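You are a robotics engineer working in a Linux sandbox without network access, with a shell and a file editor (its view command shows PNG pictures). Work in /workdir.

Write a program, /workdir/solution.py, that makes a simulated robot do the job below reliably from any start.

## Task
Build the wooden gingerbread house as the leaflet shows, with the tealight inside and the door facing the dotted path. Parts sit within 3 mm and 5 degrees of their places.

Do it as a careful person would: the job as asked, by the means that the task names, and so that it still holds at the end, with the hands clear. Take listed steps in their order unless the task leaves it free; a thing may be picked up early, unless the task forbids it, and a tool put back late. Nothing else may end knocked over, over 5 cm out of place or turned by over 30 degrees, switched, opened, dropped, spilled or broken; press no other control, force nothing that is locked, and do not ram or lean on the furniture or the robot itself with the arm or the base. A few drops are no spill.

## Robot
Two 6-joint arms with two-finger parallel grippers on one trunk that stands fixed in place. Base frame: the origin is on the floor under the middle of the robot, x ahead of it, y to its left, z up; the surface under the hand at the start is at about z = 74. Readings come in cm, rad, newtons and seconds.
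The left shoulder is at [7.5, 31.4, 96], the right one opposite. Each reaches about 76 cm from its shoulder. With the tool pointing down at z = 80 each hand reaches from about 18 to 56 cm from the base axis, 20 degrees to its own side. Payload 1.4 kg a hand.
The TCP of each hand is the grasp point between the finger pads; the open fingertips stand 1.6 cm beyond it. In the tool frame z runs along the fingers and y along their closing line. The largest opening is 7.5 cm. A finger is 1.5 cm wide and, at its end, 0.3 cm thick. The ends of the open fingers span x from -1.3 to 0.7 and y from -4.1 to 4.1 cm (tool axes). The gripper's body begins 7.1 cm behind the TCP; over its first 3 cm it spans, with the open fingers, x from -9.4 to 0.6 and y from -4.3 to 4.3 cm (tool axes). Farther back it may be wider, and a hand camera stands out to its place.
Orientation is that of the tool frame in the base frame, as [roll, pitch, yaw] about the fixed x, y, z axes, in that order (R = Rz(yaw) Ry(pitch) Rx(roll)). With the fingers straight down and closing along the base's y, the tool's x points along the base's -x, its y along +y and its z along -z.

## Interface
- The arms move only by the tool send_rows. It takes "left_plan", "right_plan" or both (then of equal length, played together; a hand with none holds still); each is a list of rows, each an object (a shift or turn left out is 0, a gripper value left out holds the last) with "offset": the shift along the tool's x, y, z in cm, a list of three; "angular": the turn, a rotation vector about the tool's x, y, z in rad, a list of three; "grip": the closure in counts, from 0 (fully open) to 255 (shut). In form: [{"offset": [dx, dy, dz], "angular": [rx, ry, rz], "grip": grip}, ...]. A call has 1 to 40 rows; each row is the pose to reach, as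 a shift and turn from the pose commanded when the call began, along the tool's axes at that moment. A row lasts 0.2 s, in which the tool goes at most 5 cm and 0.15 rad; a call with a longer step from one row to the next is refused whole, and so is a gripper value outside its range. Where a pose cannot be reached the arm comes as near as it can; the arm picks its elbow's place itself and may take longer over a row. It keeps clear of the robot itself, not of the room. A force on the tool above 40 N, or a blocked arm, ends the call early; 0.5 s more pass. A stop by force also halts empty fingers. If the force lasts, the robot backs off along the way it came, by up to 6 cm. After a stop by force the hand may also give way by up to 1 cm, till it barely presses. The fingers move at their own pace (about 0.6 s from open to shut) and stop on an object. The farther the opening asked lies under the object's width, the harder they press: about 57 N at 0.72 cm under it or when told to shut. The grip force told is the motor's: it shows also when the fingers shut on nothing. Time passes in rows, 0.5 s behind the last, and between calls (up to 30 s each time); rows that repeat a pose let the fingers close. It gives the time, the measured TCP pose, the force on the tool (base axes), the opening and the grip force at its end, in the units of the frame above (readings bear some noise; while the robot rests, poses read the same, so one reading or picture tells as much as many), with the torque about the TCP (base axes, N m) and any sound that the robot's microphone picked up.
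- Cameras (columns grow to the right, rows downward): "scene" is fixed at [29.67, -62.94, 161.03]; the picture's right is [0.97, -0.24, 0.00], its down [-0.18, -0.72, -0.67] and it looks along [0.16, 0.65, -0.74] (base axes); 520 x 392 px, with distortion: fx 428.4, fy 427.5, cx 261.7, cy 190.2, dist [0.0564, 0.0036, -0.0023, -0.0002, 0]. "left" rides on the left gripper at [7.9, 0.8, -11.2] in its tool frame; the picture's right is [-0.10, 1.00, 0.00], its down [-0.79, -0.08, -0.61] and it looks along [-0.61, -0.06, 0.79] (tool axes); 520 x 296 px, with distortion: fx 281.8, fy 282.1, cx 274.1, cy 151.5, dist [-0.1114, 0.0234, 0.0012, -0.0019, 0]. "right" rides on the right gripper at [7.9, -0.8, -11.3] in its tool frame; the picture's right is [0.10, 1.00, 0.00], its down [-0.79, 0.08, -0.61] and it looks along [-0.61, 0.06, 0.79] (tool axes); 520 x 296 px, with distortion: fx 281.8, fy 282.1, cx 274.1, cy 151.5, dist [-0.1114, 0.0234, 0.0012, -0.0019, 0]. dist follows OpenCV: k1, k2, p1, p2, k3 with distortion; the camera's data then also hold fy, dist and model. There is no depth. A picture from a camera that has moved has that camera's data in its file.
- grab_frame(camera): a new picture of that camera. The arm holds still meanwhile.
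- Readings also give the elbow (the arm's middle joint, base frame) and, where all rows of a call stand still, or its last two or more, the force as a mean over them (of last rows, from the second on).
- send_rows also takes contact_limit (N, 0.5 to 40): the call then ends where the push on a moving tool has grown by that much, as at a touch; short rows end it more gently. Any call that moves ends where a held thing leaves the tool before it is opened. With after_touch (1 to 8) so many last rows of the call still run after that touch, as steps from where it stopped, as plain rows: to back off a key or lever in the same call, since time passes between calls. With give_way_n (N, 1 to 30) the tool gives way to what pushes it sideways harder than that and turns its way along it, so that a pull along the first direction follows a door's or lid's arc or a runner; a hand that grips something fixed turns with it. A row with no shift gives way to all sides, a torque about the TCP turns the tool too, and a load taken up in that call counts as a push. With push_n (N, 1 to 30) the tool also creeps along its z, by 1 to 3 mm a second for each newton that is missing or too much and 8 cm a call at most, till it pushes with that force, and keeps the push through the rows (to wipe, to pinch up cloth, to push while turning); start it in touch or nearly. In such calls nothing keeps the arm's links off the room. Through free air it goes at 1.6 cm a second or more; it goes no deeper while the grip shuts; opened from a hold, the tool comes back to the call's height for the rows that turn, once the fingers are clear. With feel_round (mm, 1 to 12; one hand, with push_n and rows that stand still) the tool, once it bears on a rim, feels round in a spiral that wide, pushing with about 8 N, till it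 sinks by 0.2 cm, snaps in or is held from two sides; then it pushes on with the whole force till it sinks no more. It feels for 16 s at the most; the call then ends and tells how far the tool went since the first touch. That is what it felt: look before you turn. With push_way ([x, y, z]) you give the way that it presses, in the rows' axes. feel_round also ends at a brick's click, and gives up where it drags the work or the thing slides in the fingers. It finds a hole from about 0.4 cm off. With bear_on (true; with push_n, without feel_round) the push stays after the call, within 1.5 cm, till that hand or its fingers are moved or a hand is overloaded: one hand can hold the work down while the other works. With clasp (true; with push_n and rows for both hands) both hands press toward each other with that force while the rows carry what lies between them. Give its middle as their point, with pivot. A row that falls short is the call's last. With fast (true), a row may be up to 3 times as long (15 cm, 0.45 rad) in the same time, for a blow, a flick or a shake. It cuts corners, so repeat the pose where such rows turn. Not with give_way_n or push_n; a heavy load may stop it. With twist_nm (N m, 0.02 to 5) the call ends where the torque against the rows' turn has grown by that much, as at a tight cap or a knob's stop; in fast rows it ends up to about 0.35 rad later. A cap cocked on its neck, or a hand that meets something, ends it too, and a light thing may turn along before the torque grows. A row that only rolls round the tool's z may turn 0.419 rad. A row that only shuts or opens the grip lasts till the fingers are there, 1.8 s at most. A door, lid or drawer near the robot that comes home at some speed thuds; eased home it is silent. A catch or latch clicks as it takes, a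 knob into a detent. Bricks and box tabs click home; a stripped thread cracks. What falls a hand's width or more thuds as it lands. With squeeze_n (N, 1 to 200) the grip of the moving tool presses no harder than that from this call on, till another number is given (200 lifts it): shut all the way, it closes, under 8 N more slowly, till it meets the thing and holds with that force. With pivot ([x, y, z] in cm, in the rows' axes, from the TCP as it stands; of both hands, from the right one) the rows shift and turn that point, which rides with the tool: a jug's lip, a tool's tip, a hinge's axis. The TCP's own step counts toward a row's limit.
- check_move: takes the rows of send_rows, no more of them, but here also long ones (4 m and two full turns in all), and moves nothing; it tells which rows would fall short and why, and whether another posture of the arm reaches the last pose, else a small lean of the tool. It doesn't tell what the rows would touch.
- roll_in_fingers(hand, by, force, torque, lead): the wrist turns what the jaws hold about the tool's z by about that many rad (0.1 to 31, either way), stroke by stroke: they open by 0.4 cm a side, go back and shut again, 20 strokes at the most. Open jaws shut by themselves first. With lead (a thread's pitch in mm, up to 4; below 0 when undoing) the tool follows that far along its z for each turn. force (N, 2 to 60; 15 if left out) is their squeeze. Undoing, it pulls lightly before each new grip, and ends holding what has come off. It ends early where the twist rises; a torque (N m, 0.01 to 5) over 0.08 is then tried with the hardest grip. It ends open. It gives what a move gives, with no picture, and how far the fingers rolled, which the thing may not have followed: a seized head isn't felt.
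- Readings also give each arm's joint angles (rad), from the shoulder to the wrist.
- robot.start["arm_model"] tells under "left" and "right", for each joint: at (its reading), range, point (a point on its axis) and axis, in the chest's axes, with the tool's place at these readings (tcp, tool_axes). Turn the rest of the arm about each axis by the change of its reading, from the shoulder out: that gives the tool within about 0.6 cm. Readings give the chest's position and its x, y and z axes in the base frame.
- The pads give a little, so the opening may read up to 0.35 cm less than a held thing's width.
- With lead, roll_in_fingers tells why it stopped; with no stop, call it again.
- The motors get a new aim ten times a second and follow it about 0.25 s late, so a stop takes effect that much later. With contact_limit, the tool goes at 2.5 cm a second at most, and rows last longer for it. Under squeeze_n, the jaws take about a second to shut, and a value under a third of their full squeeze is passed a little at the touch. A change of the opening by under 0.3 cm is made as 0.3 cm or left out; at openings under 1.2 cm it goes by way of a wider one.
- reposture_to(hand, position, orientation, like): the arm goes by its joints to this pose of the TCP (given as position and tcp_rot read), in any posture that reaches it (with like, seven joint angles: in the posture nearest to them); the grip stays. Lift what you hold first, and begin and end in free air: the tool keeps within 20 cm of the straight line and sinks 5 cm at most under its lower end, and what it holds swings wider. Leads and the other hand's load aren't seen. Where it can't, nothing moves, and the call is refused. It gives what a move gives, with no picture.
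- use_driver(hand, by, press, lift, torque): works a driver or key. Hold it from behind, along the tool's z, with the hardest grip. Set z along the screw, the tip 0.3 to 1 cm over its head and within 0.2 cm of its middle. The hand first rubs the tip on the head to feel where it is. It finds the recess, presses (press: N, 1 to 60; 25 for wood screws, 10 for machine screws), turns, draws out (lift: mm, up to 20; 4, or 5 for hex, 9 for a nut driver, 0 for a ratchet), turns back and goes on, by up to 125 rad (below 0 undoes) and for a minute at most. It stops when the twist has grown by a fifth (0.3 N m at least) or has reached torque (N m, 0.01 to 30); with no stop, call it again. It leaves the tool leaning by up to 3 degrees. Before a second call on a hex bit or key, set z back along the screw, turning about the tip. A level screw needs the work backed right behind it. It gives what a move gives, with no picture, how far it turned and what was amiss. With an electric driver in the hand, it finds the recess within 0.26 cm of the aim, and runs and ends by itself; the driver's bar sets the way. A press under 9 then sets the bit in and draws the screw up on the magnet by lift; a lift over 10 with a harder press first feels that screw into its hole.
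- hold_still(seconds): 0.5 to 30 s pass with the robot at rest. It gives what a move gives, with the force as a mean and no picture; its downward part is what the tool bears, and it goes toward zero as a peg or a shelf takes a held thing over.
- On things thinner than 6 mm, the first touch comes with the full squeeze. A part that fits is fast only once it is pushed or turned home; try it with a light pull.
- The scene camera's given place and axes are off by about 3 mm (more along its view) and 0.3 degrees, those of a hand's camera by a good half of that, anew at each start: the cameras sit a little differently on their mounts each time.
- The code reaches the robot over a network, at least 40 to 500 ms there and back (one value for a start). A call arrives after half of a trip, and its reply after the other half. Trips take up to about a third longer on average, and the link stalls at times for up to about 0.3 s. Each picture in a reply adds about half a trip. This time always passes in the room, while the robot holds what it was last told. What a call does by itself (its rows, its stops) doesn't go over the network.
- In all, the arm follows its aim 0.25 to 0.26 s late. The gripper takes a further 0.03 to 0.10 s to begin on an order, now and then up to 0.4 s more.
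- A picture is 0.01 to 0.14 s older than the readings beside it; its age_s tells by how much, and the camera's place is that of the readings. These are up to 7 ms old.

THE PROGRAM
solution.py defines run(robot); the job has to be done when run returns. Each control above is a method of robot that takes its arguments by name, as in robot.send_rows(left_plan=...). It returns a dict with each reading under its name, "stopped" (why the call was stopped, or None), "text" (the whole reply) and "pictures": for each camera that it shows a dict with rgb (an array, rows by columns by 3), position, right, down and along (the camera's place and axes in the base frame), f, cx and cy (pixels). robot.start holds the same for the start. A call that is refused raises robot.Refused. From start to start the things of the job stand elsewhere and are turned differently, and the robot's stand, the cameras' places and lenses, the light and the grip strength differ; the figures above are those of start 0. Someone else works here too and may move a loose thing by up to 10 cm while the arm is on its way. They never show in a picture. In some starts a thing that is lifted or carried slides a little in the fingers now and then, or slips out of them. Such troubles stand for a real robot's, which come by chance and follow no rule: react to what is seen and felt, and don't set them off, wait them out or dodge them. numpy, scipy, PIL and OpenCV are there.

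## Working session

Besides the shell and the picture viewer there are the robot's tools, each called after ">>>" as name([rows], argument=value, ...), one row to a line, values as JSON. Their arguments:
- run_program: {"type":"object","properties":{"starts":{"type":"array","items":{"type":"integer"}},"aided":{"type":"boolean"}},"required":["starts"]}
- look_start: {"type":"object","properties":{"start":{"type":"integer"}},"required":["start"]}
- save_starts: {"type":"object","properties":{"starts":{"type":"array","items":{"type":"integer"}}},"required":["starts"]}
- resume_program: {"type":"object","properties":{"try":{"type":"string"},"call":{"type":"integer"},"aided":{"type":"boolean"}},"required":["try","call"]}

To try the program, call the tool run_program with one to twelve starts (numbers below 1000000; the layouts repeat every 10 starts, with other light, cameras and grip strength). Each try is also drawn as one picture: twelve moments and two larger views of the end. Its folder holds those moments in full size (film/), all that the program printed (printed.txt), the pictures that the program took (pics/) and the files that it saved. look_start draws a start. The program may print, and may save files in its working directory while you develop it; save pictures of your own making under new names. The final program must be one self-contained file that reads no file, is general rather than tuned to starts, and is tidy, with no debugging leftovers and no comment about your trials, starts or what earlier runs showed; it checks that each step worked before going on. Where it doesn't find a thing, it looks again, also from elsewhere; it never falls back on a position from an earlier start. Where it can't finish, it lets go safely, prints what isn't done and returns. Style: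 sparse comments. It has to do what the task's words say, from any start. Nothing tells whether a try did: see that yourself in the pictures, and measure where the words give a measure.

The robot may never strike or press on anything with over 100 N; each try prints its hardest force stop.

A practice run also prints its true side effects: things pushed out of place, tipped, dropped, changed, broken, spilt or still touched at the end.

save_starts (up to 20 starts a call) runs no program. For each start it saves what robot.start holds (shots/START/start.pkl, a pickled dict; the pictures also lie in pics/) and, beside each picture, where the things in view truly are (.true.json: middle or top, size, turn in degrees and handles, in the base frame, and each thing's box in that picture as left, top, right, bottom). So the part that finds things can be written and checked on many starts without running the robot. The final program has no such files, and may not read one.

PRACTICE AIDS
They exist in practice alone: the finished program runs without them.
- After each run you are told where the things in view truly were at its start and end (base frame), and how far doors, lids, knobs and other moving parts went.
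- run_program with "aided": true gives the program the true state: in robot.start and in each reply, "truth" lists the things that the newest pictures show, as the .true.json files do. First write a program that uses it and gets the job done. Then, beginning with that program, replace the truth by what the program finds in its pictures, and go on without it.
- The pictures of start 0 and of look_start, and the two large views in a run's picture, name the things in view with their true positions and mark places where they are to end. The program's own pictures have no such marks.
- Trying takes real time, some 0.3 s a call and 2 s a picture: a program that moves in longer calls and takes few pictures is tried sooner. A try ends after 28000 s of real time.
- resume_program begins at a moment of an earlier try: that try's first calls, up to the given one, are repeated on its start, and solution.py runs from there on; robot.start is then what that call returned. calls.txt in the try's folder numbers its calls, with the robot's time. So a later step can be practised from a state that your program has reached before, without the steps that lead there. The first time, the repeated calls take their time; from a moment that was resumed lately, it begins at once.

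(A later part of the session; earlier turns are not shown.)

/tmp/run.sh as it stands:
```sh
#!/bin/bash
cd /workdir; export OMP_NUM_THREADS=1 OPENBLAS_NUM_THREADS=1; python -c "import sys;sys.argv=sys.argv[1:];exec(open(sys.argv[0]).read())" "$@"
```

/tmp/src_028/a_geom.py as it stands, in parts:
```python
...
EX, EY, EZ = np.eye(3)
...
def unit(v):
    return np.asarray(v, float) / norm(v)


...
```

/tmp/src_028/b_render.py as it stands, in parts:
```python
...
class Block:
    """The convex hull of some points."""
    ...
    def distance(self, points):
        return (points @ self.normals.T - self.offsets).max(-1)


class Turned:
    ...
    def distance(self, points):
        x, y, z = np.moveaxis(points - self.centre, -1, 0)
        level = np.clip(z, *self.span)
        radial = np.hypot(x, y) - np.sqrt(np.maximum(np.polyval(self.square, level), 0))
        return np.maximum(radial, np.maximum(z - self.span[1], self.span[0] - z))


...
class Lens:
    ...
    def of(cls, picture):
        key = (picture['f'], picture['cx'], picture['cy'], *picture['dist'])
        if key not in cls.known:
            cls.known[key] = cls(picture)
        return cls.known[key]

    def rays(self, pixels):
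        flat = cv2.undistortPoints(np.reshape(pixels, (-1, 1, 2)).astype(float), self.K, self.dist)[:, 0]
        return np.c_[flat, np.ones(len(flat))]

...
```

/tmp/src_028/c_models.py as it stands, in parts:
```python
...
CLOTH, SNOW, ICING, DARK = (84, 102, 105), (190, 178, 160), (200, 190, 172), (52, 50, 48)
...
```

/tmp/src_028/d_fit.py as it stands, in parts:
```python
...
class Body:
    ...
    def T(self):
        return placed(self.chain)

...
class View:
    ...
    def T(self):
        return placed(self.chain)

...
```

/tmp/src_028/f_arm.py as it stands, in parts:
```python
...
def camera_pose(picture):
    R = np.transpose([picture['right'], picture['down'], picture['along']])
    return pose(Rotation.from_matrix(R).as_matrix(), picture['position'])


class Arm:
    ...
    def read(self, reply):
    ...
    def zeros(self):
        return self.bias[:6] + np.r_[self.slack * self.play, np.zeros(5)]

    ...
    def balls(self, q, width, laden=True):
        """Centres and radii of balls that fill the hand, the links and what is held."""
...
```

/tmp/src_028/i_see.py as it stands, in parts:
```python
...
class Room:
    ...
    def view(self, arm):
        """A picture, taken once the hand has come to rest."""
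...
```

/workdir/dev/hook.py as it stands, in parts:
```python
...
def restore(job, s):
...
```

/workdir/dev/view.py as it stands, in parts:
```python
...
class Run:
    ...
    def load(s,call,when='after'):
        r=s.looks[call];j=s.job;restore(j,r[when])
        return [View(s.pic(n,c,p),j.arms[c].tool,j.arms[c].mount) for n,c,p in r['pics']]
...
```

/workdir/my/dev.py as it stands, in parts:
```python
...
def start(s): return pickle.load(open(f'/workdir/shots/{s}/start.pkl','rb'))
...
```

```bash
cd /workdir && cat src/f_arm.py src/g_plan.py
```

```text
# ---------------------------------------------------------------- moving one arm

class Trouble(Exception):
    """A step did not work."""


def eased(count):
    t = np.arange(1, count + 1) / count
    return (t * t * (3 - 2 * t) + t) / 2


def camera_pose(picture):
    R = np.transpose([picture['right'], picture['down'], picture['along']])
    return pose(Rotation.from_matrix(R).as_matrix(), picture['position'])


class Arm:
    """Moves by joint readings, leads the joints' friction, and learns where the hand truly is."""

    FRICTION = np.array([.008, .025, .014, .014, .013, .013])
    SCATTER = np.array([.0014, .0025, .004, .004, .0027, .0025])
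    STIFFNESS = np.array([80, 80, 90, 30, 15, 15])
    # Errors of the readings: six joint zeros, a shift of the arm, the first joint's play, a passing error at the hand.
    LASTING = np.r_[np.full(6, .035), np.full(3, 1.), .0012] ** 2
    PASSING = np.r_[np.full(3, .08), np.full(3, .004)] ** 2
    DRIFT = np.r_[np.full(6, .0003), np.full(3, .015), .0001, np.zeros(6)] ** 2

    def __init__(self, robot, side):
        self.robot, self.side, self.linkage = robot, side, Linkage(robot.start, side)
        self.outward = np.sign(self.linkage.foot[1])
        self.drag, self.sag = self.FRICTION.copy(), np.array([0, 0, -.003, -.001, 0, 0])
        self.bias, self.doubt = np.r_[np.zeros(9), .0012, np.zeros(6)], np.diag(np.r_[self.LASTING, self.PASSING])
        self.q, self.slack, self.tool = None, 0, Frame(np.eye(4))
        self.held = self.way_out = None
        self.read(robot.start)
        self.mount = Frame(inv(self.reading) @ camera_pose(robot.start['pictures'][side]))
        self.links = {k: np.c_[np.linspace(first, 1, count)[:, None] * self.linkage.links[k], np.full(count, 4.5)]
                      for k, first, count in ((1, .6, 3), (2, .25, 5), (3, .25, 2))}
        self.links[3] = np.vstack([self.links[3], [(x, 0, self.linkage.links[3][2], 3.3) for x in (4, 8)]])
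        cube = .8 * np.array(list(itertools.product(SIDES, repeat=3)))
        self.hulls = {k: [Block((link[:, None, :3] + link[:, None, 3:] * cube).reshape(-1, 3), DARK)]
                      for k, link in self.links.items()}
        usual = self.slopes(self.post(0, 33, 92, 0))[:3]
        gain = self.doubt @ usual.T @ np.linalg.inv(usual @ self.doubt @ usual.T + .8 ** 2 * np.eye(3))
        self.doubt -= gain @ usual @ self.doubt
        self.anchor()

    def read(self, reply):
        q = np.array(reply[self.side + '_joint angles'])[JOINTS]
        self.reading = pose(Rotation.from_euler('xyz', reply[self.side + '_tcp_rot']).as_matrix(),
                            reply[self.side + '_position'])
        if self.q is not None:
            self.slack = np.clip(self.slack + (self.q[0] - q[0]) / self.play, -1, 1)
            kept = np.exp(-norm(q - self.q) / .3)
            fade = np.r_[np.ones(10), np.full(6, kept)]
            self.bias *= fade
            self.doubt *= np.outer(fade, fade)
            self.doubt[10:, 10:] += np.diag(self.PASSING * (1 - kept ** 2))
        self.q, self.width, self.reply = q, reply[self.side + '_width'], reply
        self.tool.T = self.T

    def anchor(self):
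        """Sets the commanded pose, which a stop leaves unknown, to where the hand is."""
        self.aim = self.q
        T = self.linkage.tool(self.aim)
        angles = Rotation.from_matrix(T[:3, :3]).as_euler('xyz')
        with contextlib.suppress(self.robot.Refused):
            self.read(self.robot.reposture_to(hand=self.side, position=T[:3, 3].tolist(), orientation=angles.tolist(),
                                              like=list(self.reply[self.side + '_joint angles'])))

    @property
    def T(self):
        return self.pose_at(self.q)

    @property
    def play(self):
        return max(self.bias[9], .0002)

    def zeros(self):
        return self.bias[:6] + np.r_[self.slack * self.play, np.zeros(5)]

    def pose_at(self, q):
        return shift(*self.bias[6:9]) @ self.linkage.tool(q + self.zeros()) @ nudged(np.eye(4), self.bias[10:])

    def joints_for(self, T):
        return self.linkage.joints(shift(*-self.bias[6:9]) @ T @ inv(nudged(np.eye(4), self.bias[10:]))) - self.zeros()

    def post(self, swing, reach, height, pitch, roll=0, twist=0):
        """Joint readings for a pose that is given about the shoulder, mirrored for the right arm."""
        spot = shift(*self.linkage.foot[:2]) @ spin(EZ, self.outward * swing) @ shift(reach, 0, height)
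        return self.joints_for(spot @ aimed(0, pitch, self.outward * roll, self.outward * twist))

    def ease(self, q):
        """How far, in rad, the joints stay from their limits and the elbow from being straight."""
        low, high = self.linkage.range.T
        bend = np.interp(q[..., 2], (0, .5, 3), (-.25, 0, .625))
        room = np.minimum(np.minimum(q - low, high - q).min(-1) - .05, bend)
        return np.where(np.isnan(room), -1, room)

    def slopes(self, q):
        """How the errors of the readings shift and turn the hand, in its own axes."""
        back = np.kron(np.eye(2), self.pose_at(q)[:3, :3].T)
        J = back @ self.linkage.slopes(q + self.zeros())
        return np.c_[J, back[:, :3], self.slack * J[:, 0], np.eye(6)]

    def expect(self):
        H = self.slopes(self.q)
        self.tool.T = self.T
        self.tool.loosen(H @ self.doubt @ H.T + np.diag(self.PASSING / 4))

    def learn(self):
        gain = self.doubt @ self.slopes(self.q).T @ self.tool.stiff
        self.bias += gain @ self.tool.moved()
        self.doubt -= gain @ (np.linalg.inv(self.tool.stiff) - self.tool.cover) @ gain.T
        self.doubt += np.diag(self.DRIFT)

    def balls(self, q, width, laden=True):
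        """Centres and radii of balls that fill the hand, the links and what is held."""
        hand, T = hand_balls(width, self.mount.T), self.pose_at(q)
        if self.held and laden:
            points = apply(self.held.frame.T, filling(self.held.solids))
            hand = np.vstack([hand, np.c_[points, np.full(len(points), .05)]])
        places, turns = self.linkage.frames(q + self.zeros())
        centres = [hand[:, :3] @ np.swapaxes(T[..., :3, :3], -1, -2) + T[..., None, :3, 3]]
        centres += [link[:, :3] @ np.swapaxes(turns[k], -1, -2) + places[k][..., None, :] + self.bias[6:9]
                    for k, link in self.links.items()]
        return np.concatenate(centres, -2), np.vstack([hand, *self.links.values()])[:, 3]

    def bodies(self, q=None):
        """The arm, to hide things in pictures and to be kept clear of."""
        q, tool = (self.q, self.tool) if q is None else (q, Frame(self.pose_at(q)))
        places, turns = self.linkage.frames(q + self.zeros())
        hidden = dict(tracked=False, margin=1.5)
        bodies = [Body(WRIST, tool, **hidden)]
        bodies += [Body(self.hulls[k], Frame(pose(turns[k], places[k] + self.bias[6:9])), **hidden) for k in self.links]
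        for side, finger, knuckle in zip(SIDES, FINGERS, KNUCKLES):
            bodies.append(Body(finger + knuckle, tool, Frame(shift(y=side * self.width / 2)), **hidden))
        return bodies

    def find_mount(self, pictures):
        """Fits the camera's place on the hand to the outlines of the open fingers."""
        bodies = [Body(WRIST, Frame(np.eye(4)), tracked=False)]
        for side, finger, knuckle in zip(SIDES, FINGERS, KNUCKLES):
            slider = Frame(shift(y=side * self.width / 2))
            bodies += [Body(finger, slider), Body(knuckle, slider, tracked=False)]
        self.mount.loosen((.17, .17, .3, .2, .2, .2), self.mount.prior)
        fit([View(picture, self.mount) for picture in pictures], bodies)
        self.mount.loosen(None, self.mount.prior)

    def send(self, aims, **row):
        path = [self.aim]
        for aim in aims:
            step = gap(*self.linkage.tool(np.array([aim, path[-1]])))
            path += list(np.linspace(path[-1], aim, int(max(norm(step[:3]) / 4.5, norm(step[3:]) / .14)) + 2)[1:])
        for first in range(1, len(path), 40):
            piece = np.array(path[first:first + 40])
            rows = [dict(offset=T[:3, 3].tolist(), angular=turn_of(T).tolist(), **row)
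                    for T in inv(self.linkage.tool(self.aim)) @ self.linkage.tool(piece)]
            try:
                self.read(self.robot.send_rows(**{self.side + '_plan': rows}))
            except self.robot.Refused as refusal:
                raise Trouble(f'{self.side} arm: {refusal}') from refusal
            self.aim = piece[-1]
            if self.reply['stopped'] or any('out of reach' in key for key in self.reply):
                why = self.reply['stopped'] or 'the move fell short'
                self.anchor()
                raise Trouble(f'{self.side} arm: {why}')
            if self.has_lost():
                raise Trouble(f'the {self.held.name} slipped out')

    def has_lost(self):
        return self.held and self.width < .4 * PINCH[self.held.name][1]

    def follow(self, path, free=True):
        """Leads each joint along the path by its friction, then lets it rest in the middle of that band."""
        path = np.vstack([self.q, path])
        steps = np.diff(path, axis=0)
        way = np.sign(steps) * (abs(steps).sum(0) > .001)
        path[1:, 0] += (abs(way[:, 0]) * self.slack + way[:, 0]) * self.play
        lead = self.sag + way * self.drag
        aims = path[1:] + lead
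        self.send([path[0] + lead[0], *aims, aims[-1], aims[-1], path[-1] + self.sag])
        if free:
            short = np.clip(path[-1] - self.q, -.012, .012) * abs(way[-1])
            self.drag = np.clip(self.drag + .35 * short * way[-1], .4 * self.FRICTION, 1.7 * self.FRICTION)
            self.sag = np.clip(self.sag + .15 * short, -.6 * self.FRICTION, .6 * self.FRICTION)

    def travel(self, stops, pace=3.):
        """Goes by its joints through these joint readings, at so many cm a row."""
        if all(abs(q - self.q).max() < .03 for q in stops):
            return
        path = [self.q]
        for q in stops:
            step = gap(self.pose_at(q), self.pose_at(path[-1]))
            count = int(max(norm(step[:3]), 30 * norm(step[3:])) / pace) + 5
            path += list(path[-1] + (q - path[-1]) * eased(count)[:, None])
        self.follow(path[1:])

    def slide(self, goal, pace=.6, free=True):
        """Goes in a straight line, as well as the joints allow."""
        T = self.T
        step = gap(goal, T)
        count = int(max(norm(step[:3]), 20 * norm(step[3:])) / pace) + 3
        path = self.joints_for(np.array([nudged(T, step * t) for t in eased(count)]))
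        path = path[np.isfinite(path).all(1)]
        if not len(path):
            raise Trouble(f'{self.side} arm: too far')
        self.follow(np.clip(path, *(self.linkage.range + (.02, -.02)).T), free)

    def motion(self, point):
        """How each joint shifts and turns a point that rides with the hand."""
        J = self.linkage.slopes(self.q + self.zeros())
        J[:3] -= skew(point - self.T[:3, 3]) @ J[3:]
        return J

    def dip(self, point, way):
        """The joint step that takes a point 1 cm along the way with the fewest joints, and its drift aside."""
        J = self.motion(point)[:3] * [abs(way[2]) < .95, 1, 0, 0, 0, 0]
        step = np.linalg.pinv(J) @ way
        step /= way @ J @ step
        return step, J @ step - way

    def turn_by(self, step, free=True):
        count = int(abs(step).max() / .008) + 4
        self.follow(np.linspace(self.q, self.q + step, count + 1)[1:], free)

    def press(self, point, force):
        """Loads each soft joint by its share of a force, in newtons, at a point of the hand; then eases off."""
        lead = force @ self.motion(point)[:3] / 100 / self.STIFFNESS
        lead[:2] += np.clip(lead[:2], -self.drag[:2], self.drag[:2])
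        self.send([self.q + self.sag + min(row / 4, 1) * lead for row in range(1, 7)])
        self.send([self.q + self.sag])

    def nudge(self, riding, goal, tolerance, free=True):
        """Brings a pose that rides with the hand to the goal. Each joint that moves adds some scatter,
        so only those move that are worth it; tolerance is in the goal's axes, in cm and degrees."""
        scale = np.kron(np.eye(2), goal[:3, :3].T) / sizes(tolerance)[:, None]
        J, wish = scale @ self.motion(riding[:3, 3]), scale @ gap(goal, riding)
        scatter = (self.SCATTER * norm(J, axis=0)) ** 2
        choices = []
        for moving in np.array(list(itertools.product((0, 1), repeat=6))):
            A = J * moving
            step = np.linalg.solve(A.T @ A + 60 * np.eye(6), A.T @ wish)
            choices.append((norm(wish - A @ step) ** 2 + 60 * step @ step + scatter @ moving, step))
        step = min(choices, key=lambda choice: choice[0])[1]
        if not step.any():
            return False
        if self.ease(self.q + step) < min(-.06, self.ease(self.q) - .01):
            raise Trouble(f'{self.side} arm: too far')
        self.turn_by(step, free)
        return True

    def reach(self, riding, goal, tolerance, free=True):
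        """Brings a pose, given in the tool's axes, to the goal as well as the readings tell."""
        if (abs(offset(goal, self.T @ riding)) > sizes([.5, .5, .5, 4, 4, 4])).any():
            self.slide(goal @ inv(riding), free=free)
        for _ in range(3):
            if within(goal, self.T @ riding, tolerance, .6) or not self.nudge(self.T @ riding, goal, tolerance, free):
                break

    def withdraw(self):
        way_out, self.way_out = self.way_out, None
        if way_out is not None:
            self.slide(way_out, pace=.5, free=False)

    def release(self):
        width, self.held, self.way_out = opening(self.held.name), None, self.T @ shift(z=-BACK_OFF)
        self.jaws(width)
        self.withdraw()

    def jaws(self, width):
        if abs(width - self.width) > .2:
            self.send([self.aim] * 3, grip=int(np.clip(round(255 * (1 - width / 7.5)), 0, 255)))


# ---------------------------------------------------------------- planning grips and ways

TABLE = 74.
ROUND = ('tealight', 'chimney', 'fir', 'lamp post')
WALLS = ('side wall', 'window gable', 'door gable')
RIDGE = FLOOR + APEX + .15
# The leaflet's order: part, its place on the base, and how deep it goes down along its own z.
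STEPS = [('tealight', shift(z=FLOOR), .55),
         *(('side wall', shift(side * HALF_WIDTH, 0, FLOOR) @ spin(EZ, 90), 6) for side in SIDES),
         ('window gable', shift(0, HALF_LENGTH, FLOOR), 6), ('door gable', shift(0, -HALF_LENGTH, FLOOR), 6),
         *(('roof panel', shift(z=FLOOR + APEX) @ spin(EZ, yaw) @ spin(EY, SLOPE) @ shift(4.58), 1.1)
           for yaw in (0, 180)),
         ('ridge bar', shift(z=RIDGE), 1.55), ('chimney', shift(z=RIDGE + 1.05), 1.4),
         ('lamp post', shift(*LAMP_PEG, FLOOR), 1.25), *(('fir', shift(*at, FLOOR), 1.25) for at in FIR_PEGS)]
# Where the fingertips end on each part, and how wide it is there.
PINCH = {'tealight': (.75, 3.75), 'side wall': (3.8, .6), 'window gable': (10.7, .58), 'door gable': (10.7, .58),
         'roof panel': (.8, 1.85), 'ridge bar': (1.25, .96), 'chimney': (1.3, 2.58), 'fir': (1.2, 3.2),
         'lamp post': (.55, 2.2)}
BACK_OFF, NO_MARGIN = 3.5, -.3


def opening(name):
    return PINCH[name][1] + 1.6


def period(name):
    """The least turn about its z, in degrees, that leaves a part as it was."""
    return 15 if name in ROUND else 360 if name == 'roof panel' else 180


class Grips:
    """The ways to hold a part. Those of one family differ only by a symmetry of the part."""

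    def __init__(self, name):
        low = PINCH[name][0]
        pitches, yaws, places, tips = range(0, 56, 5), range(0, 360, 15), [0], [0]
        if name == 'side wall':
            pitches, yaws, places, tips = range(10, 61, 5), (90, 270), (-1.5, 0, 1.5), range(-8, 9, 2)
        elif name in WALLS:
            pitches, yaws = range(0, 76, 3), (90, 270)
        options = list(itertools.product(pitches, yaws, places, tips))
        families = [(pitch, yaw % period(name), place) for pitch, yaw, place, tip in options]
        self.family = np.unique(families, axis=0, return_inverse=True)[1].ravel()
        held, taken, cost = [], [], []
        for pitch, yaw, place, tip in options:
            height = low + .25 * np.cos(pitch * DEG) + .4 * np.sin(pitch * DEG)
            held.append(spin(EZ, yaw - 90 * (name == 'side wall')) @ shift(place, 0, height)
                        @ aimed(0, pitch) @ shift(-.15, 0, -1.35))
            # A wall can lean a little in its slot, to meet a hand that is at the end of its reach.
            taken.append(spin(EX, tip) @ held[-1])
            cost.append(.002 * pitch + .05 * abs(place) + .04 * abs(tip))
        self.held, self.taken, self.cost = np.array(held), np.array(taken), np.array(cost)
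        self.tipped = np.array(options)[:, 3] != 0

    def pair(self, first, second):
        """The best grip of the first scores with the best of its family among the second."""
        least = np.minimum(first[:, None], second)
        total = least + .1 * (first[:, None] + second) - self.cost[:, None]
        total[(self.family[:, None] != self.family) | (least < .6 * NO_MARGIN)] = -np.inf
        return total.max(), self.taken[total.max(1).argmax()]


def pinched(name, T):
    """A part's pose in the hand, once the fingers have centred and squared it."""
    across = T[:3, :3] @ T[1, :3].round() if name in WALLS else unit(EY - T[1, 2] * T[:3, 2])
    point = apply(T, (0, 0, PINCH[name][0] + .5))
    return shift(*point * (1, 0, 1)) @ pose(turn(np.cross(across, EY))) @ shift(*-point) @ T


def filling(solids):
    """Points all through the boxes round these solids."""
    grids = [itertools.product(*(np.linspace(a, b, int(b - a) + 2)
                                 for a, b in zip(solid.corners.min(0), solid.corners.max(0)))) for solid in solids]
    return np.array(list(itertools.chain(*grids)))


def clearances(centres, radii, bodies, enough=2.5):
    """How far each ball stays from the table and the bodies."""
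    shape = centres.shape[:-1]
    centres, radii = centres.reshape(-1, 3), np.broadcast_to(radii, shape).ravel()
    room = np.minimum(centres[:, 2] - TABLE - radii, enough)

    def around(corners, points, reach):
        low, high = corners.min(0), corners.max(0)
        return (abs(points - (low + high) / 2) - (high - low) / 2).max(1) < reach

    for body in bodies:
        near = np.flatnonzero(around(body.corners(), centres, radii + body.margin + enough))
        local, size = apply(inv(body.T), centres[near]), radii[near] + body.margin
        for solid in body.solids if len(near) else ():
            close = around(solid.corners, local, size + room[near])
            room[near[close]] = np.minimum(room[near[close]], solid.distance(local[close]) - size[close])
    return room.reshape(shape)


def roominess(arm, q, width, bodies):
    """Clearance as a share of what is wanted: little at the fingertips, more toward the wrist."""
    centres, radii = arm.balls(q, width, laden=False)
    tips = apply(inv(arm.T), arm.balls(arm.q, width, laden=False)[0]) - (0, 0, 1.6)
    wanted = np.minimum(.2 + .08 * np.hypot(tips[:, 0], tips[:, 2]), 1.6)
    return (clearances(centres, radii, bodies) / wanted).min(-1)


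def grip_scores(arm, name, tools, lift, bodies):
    """Rates tool poses at a part, with the way in and the lift; below zero the margins are used up."""
    raised = tools.copy()
    raised[:, :3, 3] += lift
    q = arm.joints_for(np.array([tools, tools @ shift(z=-BACK_OFF / 2), tools @ shift(z=-BACK_OFF), raised]))
    score = np.minimum(arm.ease(q).min(0) / .15, 1)
    fine = score > NO_MARGIN
    if fine.any() and bodies:
        least = np.minimum(score[fine], roominess(arm, q[:, fine], opening(name), bodies).min(0) + NO_MARGIN)
        score[fine] = least + .1 * score[fine] * (least > 0)
    return score


def tucked(arm, swing):
    """The readings of an arm that is drawn in and up."""
    return arm.post(swing, 27, 102, 5)


def route(arm, goal, bodies, wanted):
    """The shortest clear way to these readings through some likely stops, or None."""
    ends = np.array([arm.q, goal])
    balls, radii = arm.balls(ends, arm.width)
    tight = clearances(balls, radii, bodies)

    def clear(path):
        centres = arm.balls(path, arm.width)[0]
        # Near both ends the way need be no wider than they are.
        beyond = np.maximum(norm(centres - balls[:, None], axis=-1) - 4, 0)
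        allowed = (np.minimum(.7 * tight, tight)[:, None] - .1 + .2 * beyond).min(0)
        return (clearances(centres, radii, bodies) >= np.minimum(allowed, wanted)).all(-1)

    stops = []
    for q in ends:
        T, swing = arm.pose_at(q), heading(arm.linkage.frames(q)[1][0])
        near = [shift(*apply(spin(EZ, swing), (ahead, 0, rise))) @ T for rise in (4, 9, 15, 22) for ahead in (0, -8, 4)]
        stops += [*arm.joints_for(np.array(near + [T @ shift(z=-6)])), tucked(arm, arm.outward * swing)]
        stops += list(q + chance.normal(size=(12, 6)) * .2)
    stops = np.array(stops)[arm.ease(np.array(stops)) > -.02]
    stops = np.vstack([ends, stops[clear(stops)]])
    tips = arm.pose_at(stops)[:, :3, 3]
    costs = norm(tips[:, None] - tips, axis=2) + 10 * norm(stops[:, None] - stops, axis=2) + 4

    @functools.cache
    def passable(a, b):
        return clear(np.linspace(stops[a], stops[b], int(costs[a, b] / 2))).all()

    for _ in range(400):
        way, onward = [0], dijkstra(costs, indices=1, return_predecessors=True)[1]
        while way[-1] != 1:
            if onward[way[-1]] < 0:
                return None
            way.append(onward[way[-1]])
        blocked = next((leg for leg in zip(way, way[1:]) if not passable(*leg)), None)
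        if blocked is None:
            return list(stops[way[1:]])
        costs[blocked] = costs[blocked[::-1]] = 0
    return None
```

```bash
cd /workdir && cat dev/plan.py; ls shots/0 shots/0/pics; python - <<'E'
import json,glob
for s in range(10):
    f=glob.glob(f'shots/{s}/**/*scene*.true.json',recursive=True)[0]
    d=json.load(open(f))
    d=d if isinstance(d,list) else d.get('things',d)
    if s==0: print(d[0])
    print(s,'; '.join('%s %s'%(t['name'][:14],[round(x) for x in (t.get('middle') or t.get('top'))[:2]]) for t in d))
E
```

```text
"""plan.py SEEDS : the planner alone on made-up layouts"""
import sys,os,pickle,glob
os.environ.setdefault('OMP_NUM_THREADS','1');os.environ.setdefault('OPENBLAS_NUM_THREADS','1')
exec(''.join(open(f).read() for f in sorted(glob.glob('/workdir/src/*.py'))))
np.set_printoptions(precision=2,suppress=True,linewidth=200)
START=pickle.load(open('/workdir/shots/0/start.pkl','rb'))
class R:
    start=START
    class Refused(Exception):pass
    def reposture_to(x,**k):return START
def follow(s,path,free=True): s.q=np.array(path[-1]);s.tool.T=s.T
def jaws(s,w): s.width=w or PINCH[JOB.minded.name][1]-.1
Arm.follow,Arm.jaws=follow,jaws
Room.look=lambda s,*a:None
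Job.sink=lambda s,arm,seat,depth,eyes:arm.slide(seat()@inv(arm.held.frame.T))
EV=[]
_t=Trouble.__init__
def tinit(e,*a): EV.append('T:'+a[0]);_t(e,*a)
Trouble.__init__=tinit
_pair=Grips.pair
def pair(s,a,b):
    r=_pair(s,a,b);s.last=r[0];return r
Grips.pair=pair
_pick=Job.pick
def pick(s,arm,part,taken):
    if sys._getframe(1).f_code.co_name=='fetch':
        sc=s.grips[part.name].last;EV.append(part.name[:2]+arm.side[0].upper()+('%.1f'%sc if sc<.4 else ''))
    else: EV.append('~')
    _pick(s,arm,part,taken)
Job.pick=pick
_watch=Job.watch
def watch(s,*a,**k):
    e=_watch(s,*a,**k)
    if len(e)<2:EV.append('blind')
    return e
Job.watch=watch
def layout(job,seed):
    g=np.random.default_rng(seed);U=g.uniform
    dx,dy=U(-1.5,1.5),U(-12,12) if seed%2 else U(-2,2)
    spec=[((48.5,58.5),(0,4),-90,12),((55,62),(25,32),-90,20),((43,52),(-18,-14),-90,20),((40,52),(-32,-27),-90,20),((35,48),(11,19),0,0),((37,50),(28,41),0,0),((35,49),(17,24),0,0),((35,48),(25,33),0,0),((59,68),(-20,-14),0,35),((54,73.5),(-35,-18),0,0)]
    done=[]
    for t,(x,y,a,da) in zip(job.things,spec):
        for k in range(300):
            t.frame.T=shift(U(*x)+dx,U(*y)+dy,TABLE)@spin(EZ,a+U(-da,da)+(90*(t.name in('ridge bar','roof panel')) if 0 else 0))@(shift(y=2.75) if t is job.base else np.eye(4))@TURN.get(t.name,np.eye(4))
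            if not done or clearances(apply(t.T,filling(t.solids))+(0,0,3),0,[Body(b.solids,Frame(shift(z=3)@b.T)) for b in done]).min()>1.9:break
        done.append(t)
    job.lost=[];return dy
TURN={}
def one(seed):
    global JOB,chance
    chance=np.random.default_rng(seed);EV.clear();JOB=job=Job(R());dy=layout(job,seed)
    for a in job.arms.values(): a.q=tucked(a,45);a.tool.T=a.T
    ok='ok  '
    try:
        for step in STEPS: job.build(*step)
    except Trouble: ok='FAIL'
    job.leave()
    ev=[k+('*%d'%len(list(v)) if k[:2]=='T:' else '') for k,v in itertools.groupby(EV)]
    return '%d %s dy%3d b%s h%s '%(seed,ok,dy,job.base.T[:2,3].round().astype(int),job.holder.T[:2,3].round().astype(int))+' '.join(ev)[:260]
if __name__=='__main__':
    from multiprocessing import Pool
    with Pool(2) as p:
        for l in p.imap(one,eval(sys.argv[1])): print(l,flush=True)
shots/0:
pics
start.pkl

shots/0/pics:
000_left.json
000_left.png
000_left.true.json
000_right.json
000_right.png
000_right.true.json
000_scene.json
000_scene.png
000_scene.true.json
{'name': 'snowy house base', 'centre': [57.7, 2.4, 77.8], 'size': [20.0, 20.5, 7.6], 'yaw': -84.0, 'tilt': 0, 'foot_top_z': [74.0, 81.6], 'box': [259, 170, 358, 251]}Traceback (most recent call last):
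  File "<stdin>", line 7, in <module>
  File "<stdin>", line 7, in <genexpr>
TypeError: 'NoneType' object is not subscriptable
```

```bash
cd /workdir && python - <<'E'
import cv2,glob,numpy as np
ims=[cv2.imread(glob.glob(f'shots/{s}/**/*scene*.png',recursive=True)[0]) for s in range(10)]
ims=[cv2.resize(i,(520,392)) for i in ims]+[np.zeros((392,520,3),np.uint8)]*2
cv2.imwrite('/tmp/v.png',np.vstack([np.hstack(ims[i:i+4]) for i in range(0,12,4)]))
E
```

```text
(no output)
```

View /tmp/v.png

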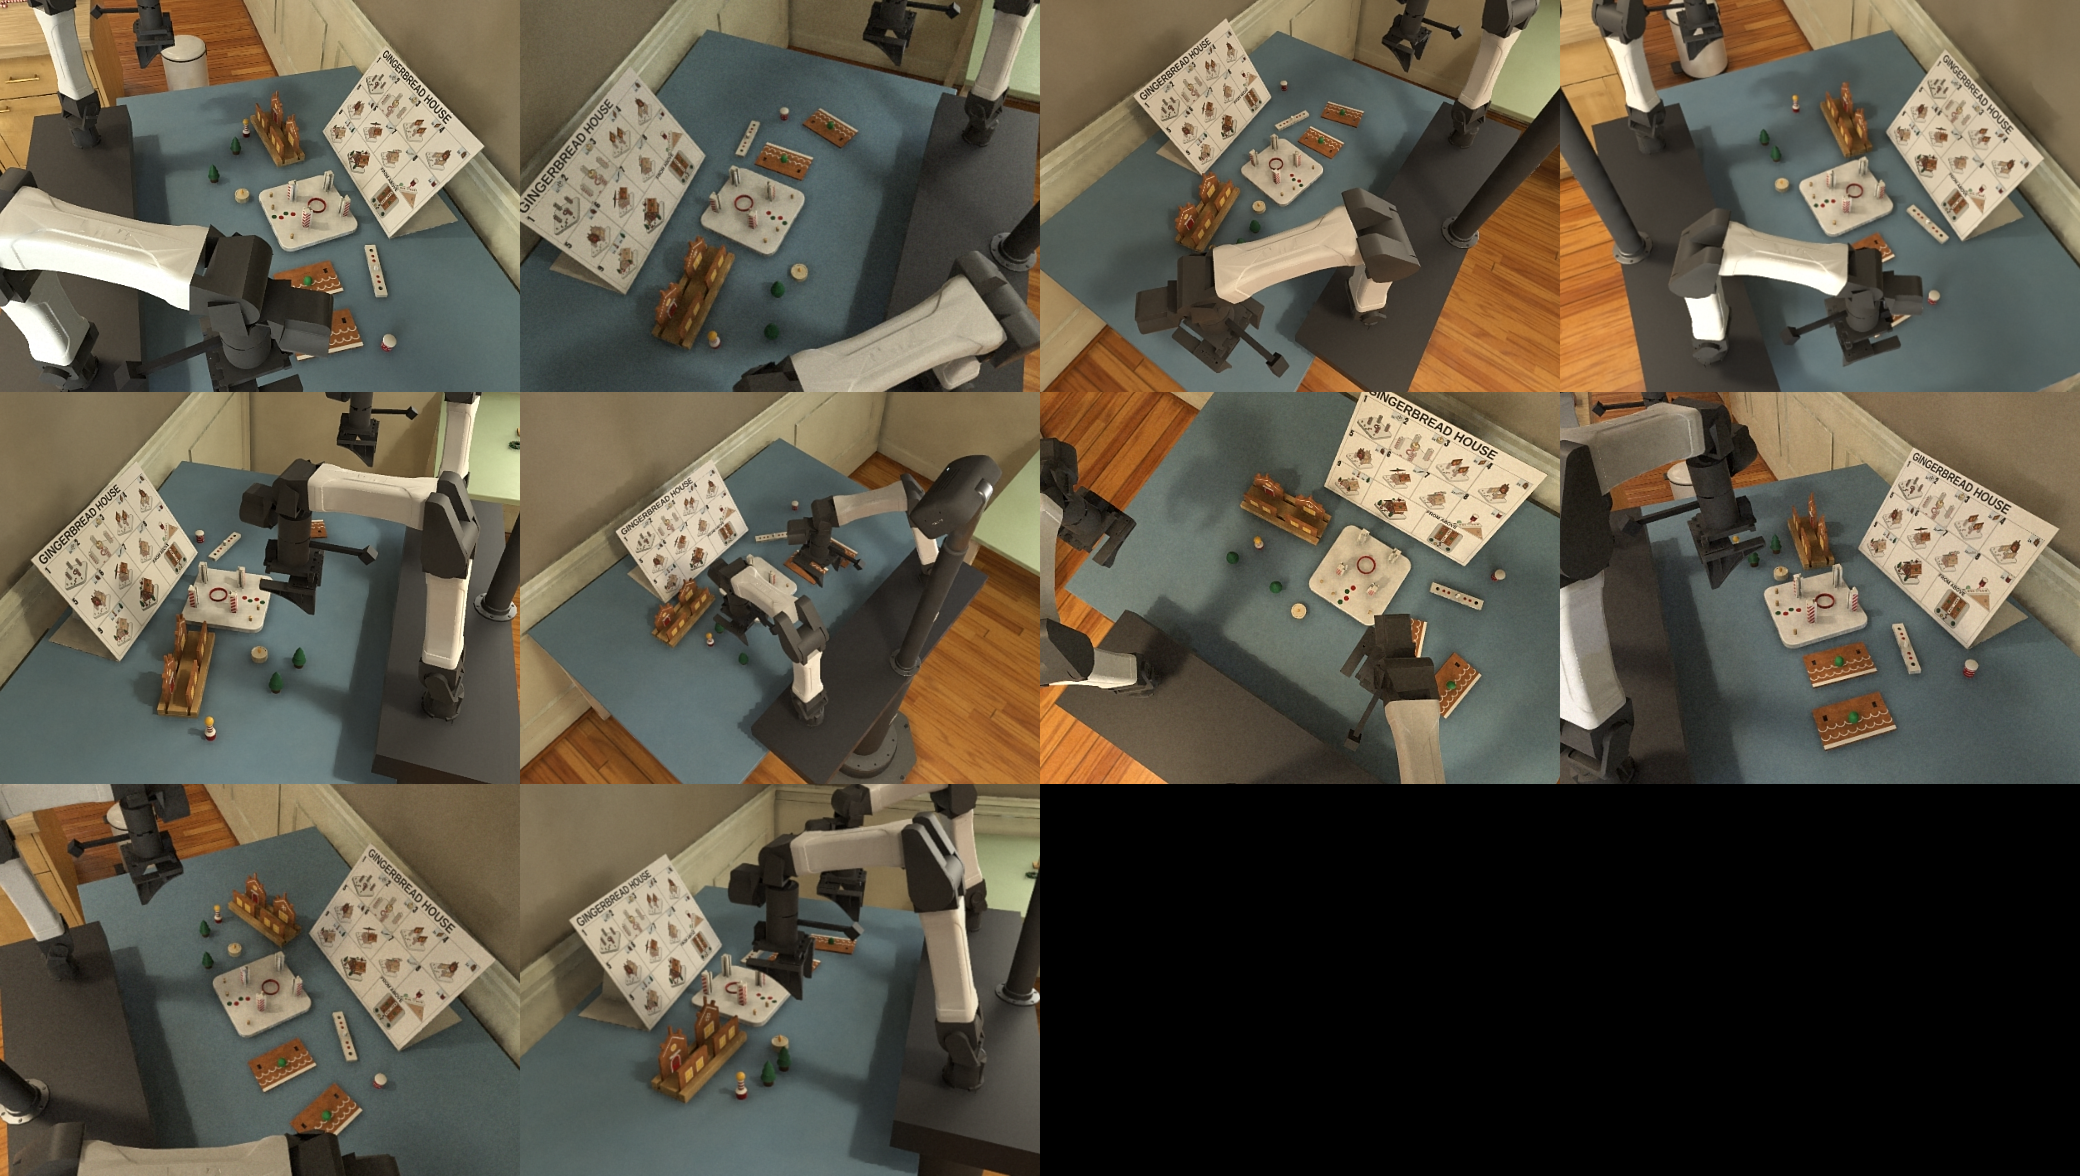

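```bash
cd /workdir && python - <<'E'
import json,glob
for s in range(10):
    d=json.load(open(f'shots/{s}/pics/000_scene.true.json'))
    d=d if isinstance(d,list) else d.get('things',d)
    b=[t for t in d if 'base' in t['name']][0]
    print(s,b['centre'],b['yaw'],[(t['name'],t['centre'],t['size'],t['yaw'],t.get('tilt'),t.get('foot_top_z')) for t in d if 'leaf' in t['name'] or 'stand' in t['name']])
print([t['name'] for t in d])
E
grep -n -i "leaf" src/* | head; ls runs/028_start170
```

```text
0 [57.7, 2.4, 77.8] -84.0 []
1 [52.3, 2.9, 77.8] -96.0 []
2 [49.2, 2.3, 77.8] -100.0 []
3 [50.6, 2.1, 77.8] -86.0 []
4 [57.1, 3.1, 77.8] -85.0 []
5 [50.4, 3.5, 77.8] -92.0 []
6 [54.8, 3.3, 77.8] -90.0 []
7 [49.0, 0.3, 77.8] -91.0 []
8 [49.3, 12.8, 77.8] -85.0 []
9 [57.6, 2.3, 77.8] -100.0 []
['snowy house base', 'door gable', 'window gable', 'side wall', 'side wall', 'roof panel', 'roof panel', 'ridge bar', 'chimney', 'battery tealight', 'wooden fir', 'wooden fir', 'striped lamp post', 'slotted wall holder']
src/g_plan.py:9:# The leaflet's order: part, its place on the base, and how deep it goes down along its own z.
calls.txt
film
film.png
log.txt
pics
printed.txt
snaps.pkl
solution.py
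```

```bash
cd /workdir && cat > /tmp/t.py <<'E'
exec(open('dev/view.py').read().split("if __name__")[0])
import json
np.set_printoptions(precision=1,suppress=True,linewidth=200)
C={0:[(324,133),(392,236),(484,146),(385,45)],1:[(108,294),(185,156),(116,67)],2:[(158,174),(231,98),(186,18),(90,102)],3:[(326,132),(402,239),(483,157),(384,52)],
4:[(120,268),(198,151),(136,70),(31,171)],5:[(138,216),(228,146)],6:[(284,104),(431,175)],7:[(298,157),(405,257)],8:[(309,149),(402,265)],9:[(129,246),(202,160)]}
out={}
for s,c in C.items():
    st=pickle.load(open(f'shots/{s}/start.pkl','rb'));p=st['pictures']['scene'];T=camera_pose(p);L=Lens.of(p)
    r=L.rays(np.array(c,float))@T[:3,:3].T;o=T[:3,3]
    b=o+r[:2]*((74-o[2])/r[:2,2])[:,None]
    u=unit(b[0]-b[1]);tops=[]
    for k,j in ((2,1),(3,0)):
        if k<len(c): tops.append(o+r[k]*((b[j]-o)@u/(r[k]@u)))
    d=json.load(open(f'shots/{s}/pics/000_scene.true.json'));d=d if isinstance(d,list) else d.get('things',d)
    base=[t for t in d if 'base' in t['name']][0]
    print(s,base['centre'][:2],base['yaw'],b[0],b[1],*tops);out[s]=b
pickle.dump(out,open('/tmp/leaf.pkl','wb'))
E
/tmp/run.sh /tmp/t.py
```

```text
0 [57.7, 2.4] -84.0 [72.4 31.7 74. ] [75.9 -9.4 74. ] [90.7 -8.2 99.6] [ 86.9  32.9 100.6]
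1 [52.3, 2.9] -96.0 [70.7 32.3 74. ] [72.7 -9.6 74. ] [ 85.6  -9.  100.8]
2 [49.2, 2.3] -100.0 [71.8 17.9 74. ] [ 73.2 -24.1  74. ] [ 88.5 -23.6 100.3] [89.4 18.5 95.9]
3 [50.6, 2.1] -86.0 [71.8 21.7 74. ] [ 73.3 -20.2  74. ] [ 88.4 -19.7  99.7] [86.8 22.2 99.1]
4 [57.1, 3.1] -85.0 [75.7 28.3 74. ] [ 74.2 -18.   74. ] [ 90.  -18.5  97.8] [90.9 27.8 99.6]
5 [50.4, 3.5] -92.0 [71.6 30.5 74. ] [ 69.5 -11.7  74. ]
6 [54.8, 3.3] -90.0 [68.6 23.  74. ] [ 72.8 -19.4  74. ]
7 [49.0, 0.3] -91.0 [69.  17.8 74. ] [ 74.7 -23.5  74. ]
8 [49.3, 12.8] -85.0 [70.5 26.9 74. ] [ 74.4 -15.1  74. ]
9 [57.6, 2.3] -100.0 [74.6 20.7 74. ] [ 74.1 -22.8  74. ]
```

```bash
cd /workdir && cat > /tmp/t.py <<'E'
exec(open('dev/view.py').read().split("if __name__")[0])
np.set_printoptions(precision=1,suppress=True,linewidth=200)
LF=pickle.load(open('/tmp/leaf.pkl','rb'))
for d in sorted(glob.glob('runs/02[678]_start*')):
    n=int(d.split('start')[1]);b=LF[n%10];r=Run(os.path.basename(d));j=r.job
    up=np.array([15,0,26.]);u=unit(b[0]-b[1]);back=np.cross(u,EZ);up=15*back+26*EZ
    leaf=Block([*b,*(b+up),*(b+16*back)],DARK)
    best=[];
    for rec in r.recs:
        if 'after' in rec: restore(j,rec['after'])
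        if rec['kind']=='move':
            a=j.arms[rec['side']];c,rad=a.balls(rec['path'],a.width);dd=leaf.distance(c)-rad
            k=np.unravel_index(dd.argmin(),dd.shape)
            best.append((dd.min(),rec['call'],rec['side'],rec['held'],c[k],(69+(c[...,2]-74)*.577-c[...,0]-rad*1.15).min()*.866))
    best.sort(key=lambda x:x[0]);print(n,'%.1f'%best[0][0],*best[0][1:5],'| halfspace %.1f'%min(x[5] for x in best))
E
/tmp/run.sh /tmp/t.py
```

```text
150 6.1 483 right ridge bar [ 69.8 -12.4  75.5] | halfspace -0.0
151 8.3 467 right None [ 64.5 -18.   76.1] | halfspace 4.6
152 3.7 447 right chimney [ 71.4 -27.9  77.8] | halfspace -2.1
153 3.3 403 right ridge bar [ 70.3 -20.4  75.5] | halfspace -0.4
154 1.1 519 right chimney [ 73.7 -18.6  75.6] | halfspace -3.6
155 3.0 409 right ridge bar [ 66.5 -13.7  75.3] | halfspace 2.7
156 1.8 443 right chimney [ 71.8 -21.1  75.7] | halfspace -3.9
157 3.3 419 right None [ 72.5 -27.1  76.2] | halfspace -2.6
158 5.1 186 left window gable [66.3 29.2 77.3] | halfspace 1.9
159 7.7 235 left window gable [66.3  4.6 75.4] | halfspace 3.0
160 6.2 383 right ridge bar [ 69.6 -12.4  75.1] | halfspace 0.0
161 8.6 372 right None [ 64.2 -18.   76.2] | halfspace 5.0
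162 2.9 624 right chimney [ 71.1 -26.8  76.2] | halfspace -2.6
163 3.3 380 right ridge bar [ 70.6 -20.4  76. ] | halfspace -0.4
164 0.4 430 right chimney [ 74.3 -16.7  75. ] | halfspace -4.2
165 3.4 417 right ridge bar [ 66.4 -13.6  75.8] | halfspace 2.9
166 2.2 443 right chimney [ 72.2 -21.7  77. ] | halfspace -4.0
167 3.2 409 right None [ 72.6 -27.1  76.3] | halfspace -2.1
168 5.3 187 left window gable [66.3 29.6 77.8] | halfspace 3.3
169 7.8 215 left window gable [66.2  4.5 75.4] | halfspace 3.1
170 6.1 402 right ridge bar [ 69.7 -12.3  75.2] | halfspace -0.0
171 8.8 389 right None [ 64.  -18.3  76.2] | halfspace 5.3
172 3.1 442 right chimney [ 71.2 -27.3  76.6] | halfspace -2.7
173 3.2 422 right ridge bar [ 70.7 -20.4  75.9] | halfspace -0.5
174 1.5 470 right None [ 73.6 -17.2  76.2] | halfspace -3.1
175 3.5 393 right ridge bar [ 66.2 -13.5  75.6] | halfspace 3.1
176 2.2 436 right chimney [ 72.  -21.2  77. ] | halfspace -4.2
177 3.6 426 right None [ 72.1 -27.2  76.3] | halfspace -1.9
178 4.9 168 left window gable [66.7 28.3 77.5] | halfspace 3.1
179 7.7 293 left window gable [66.4  5.  75.5] | halfspace 3.0
```

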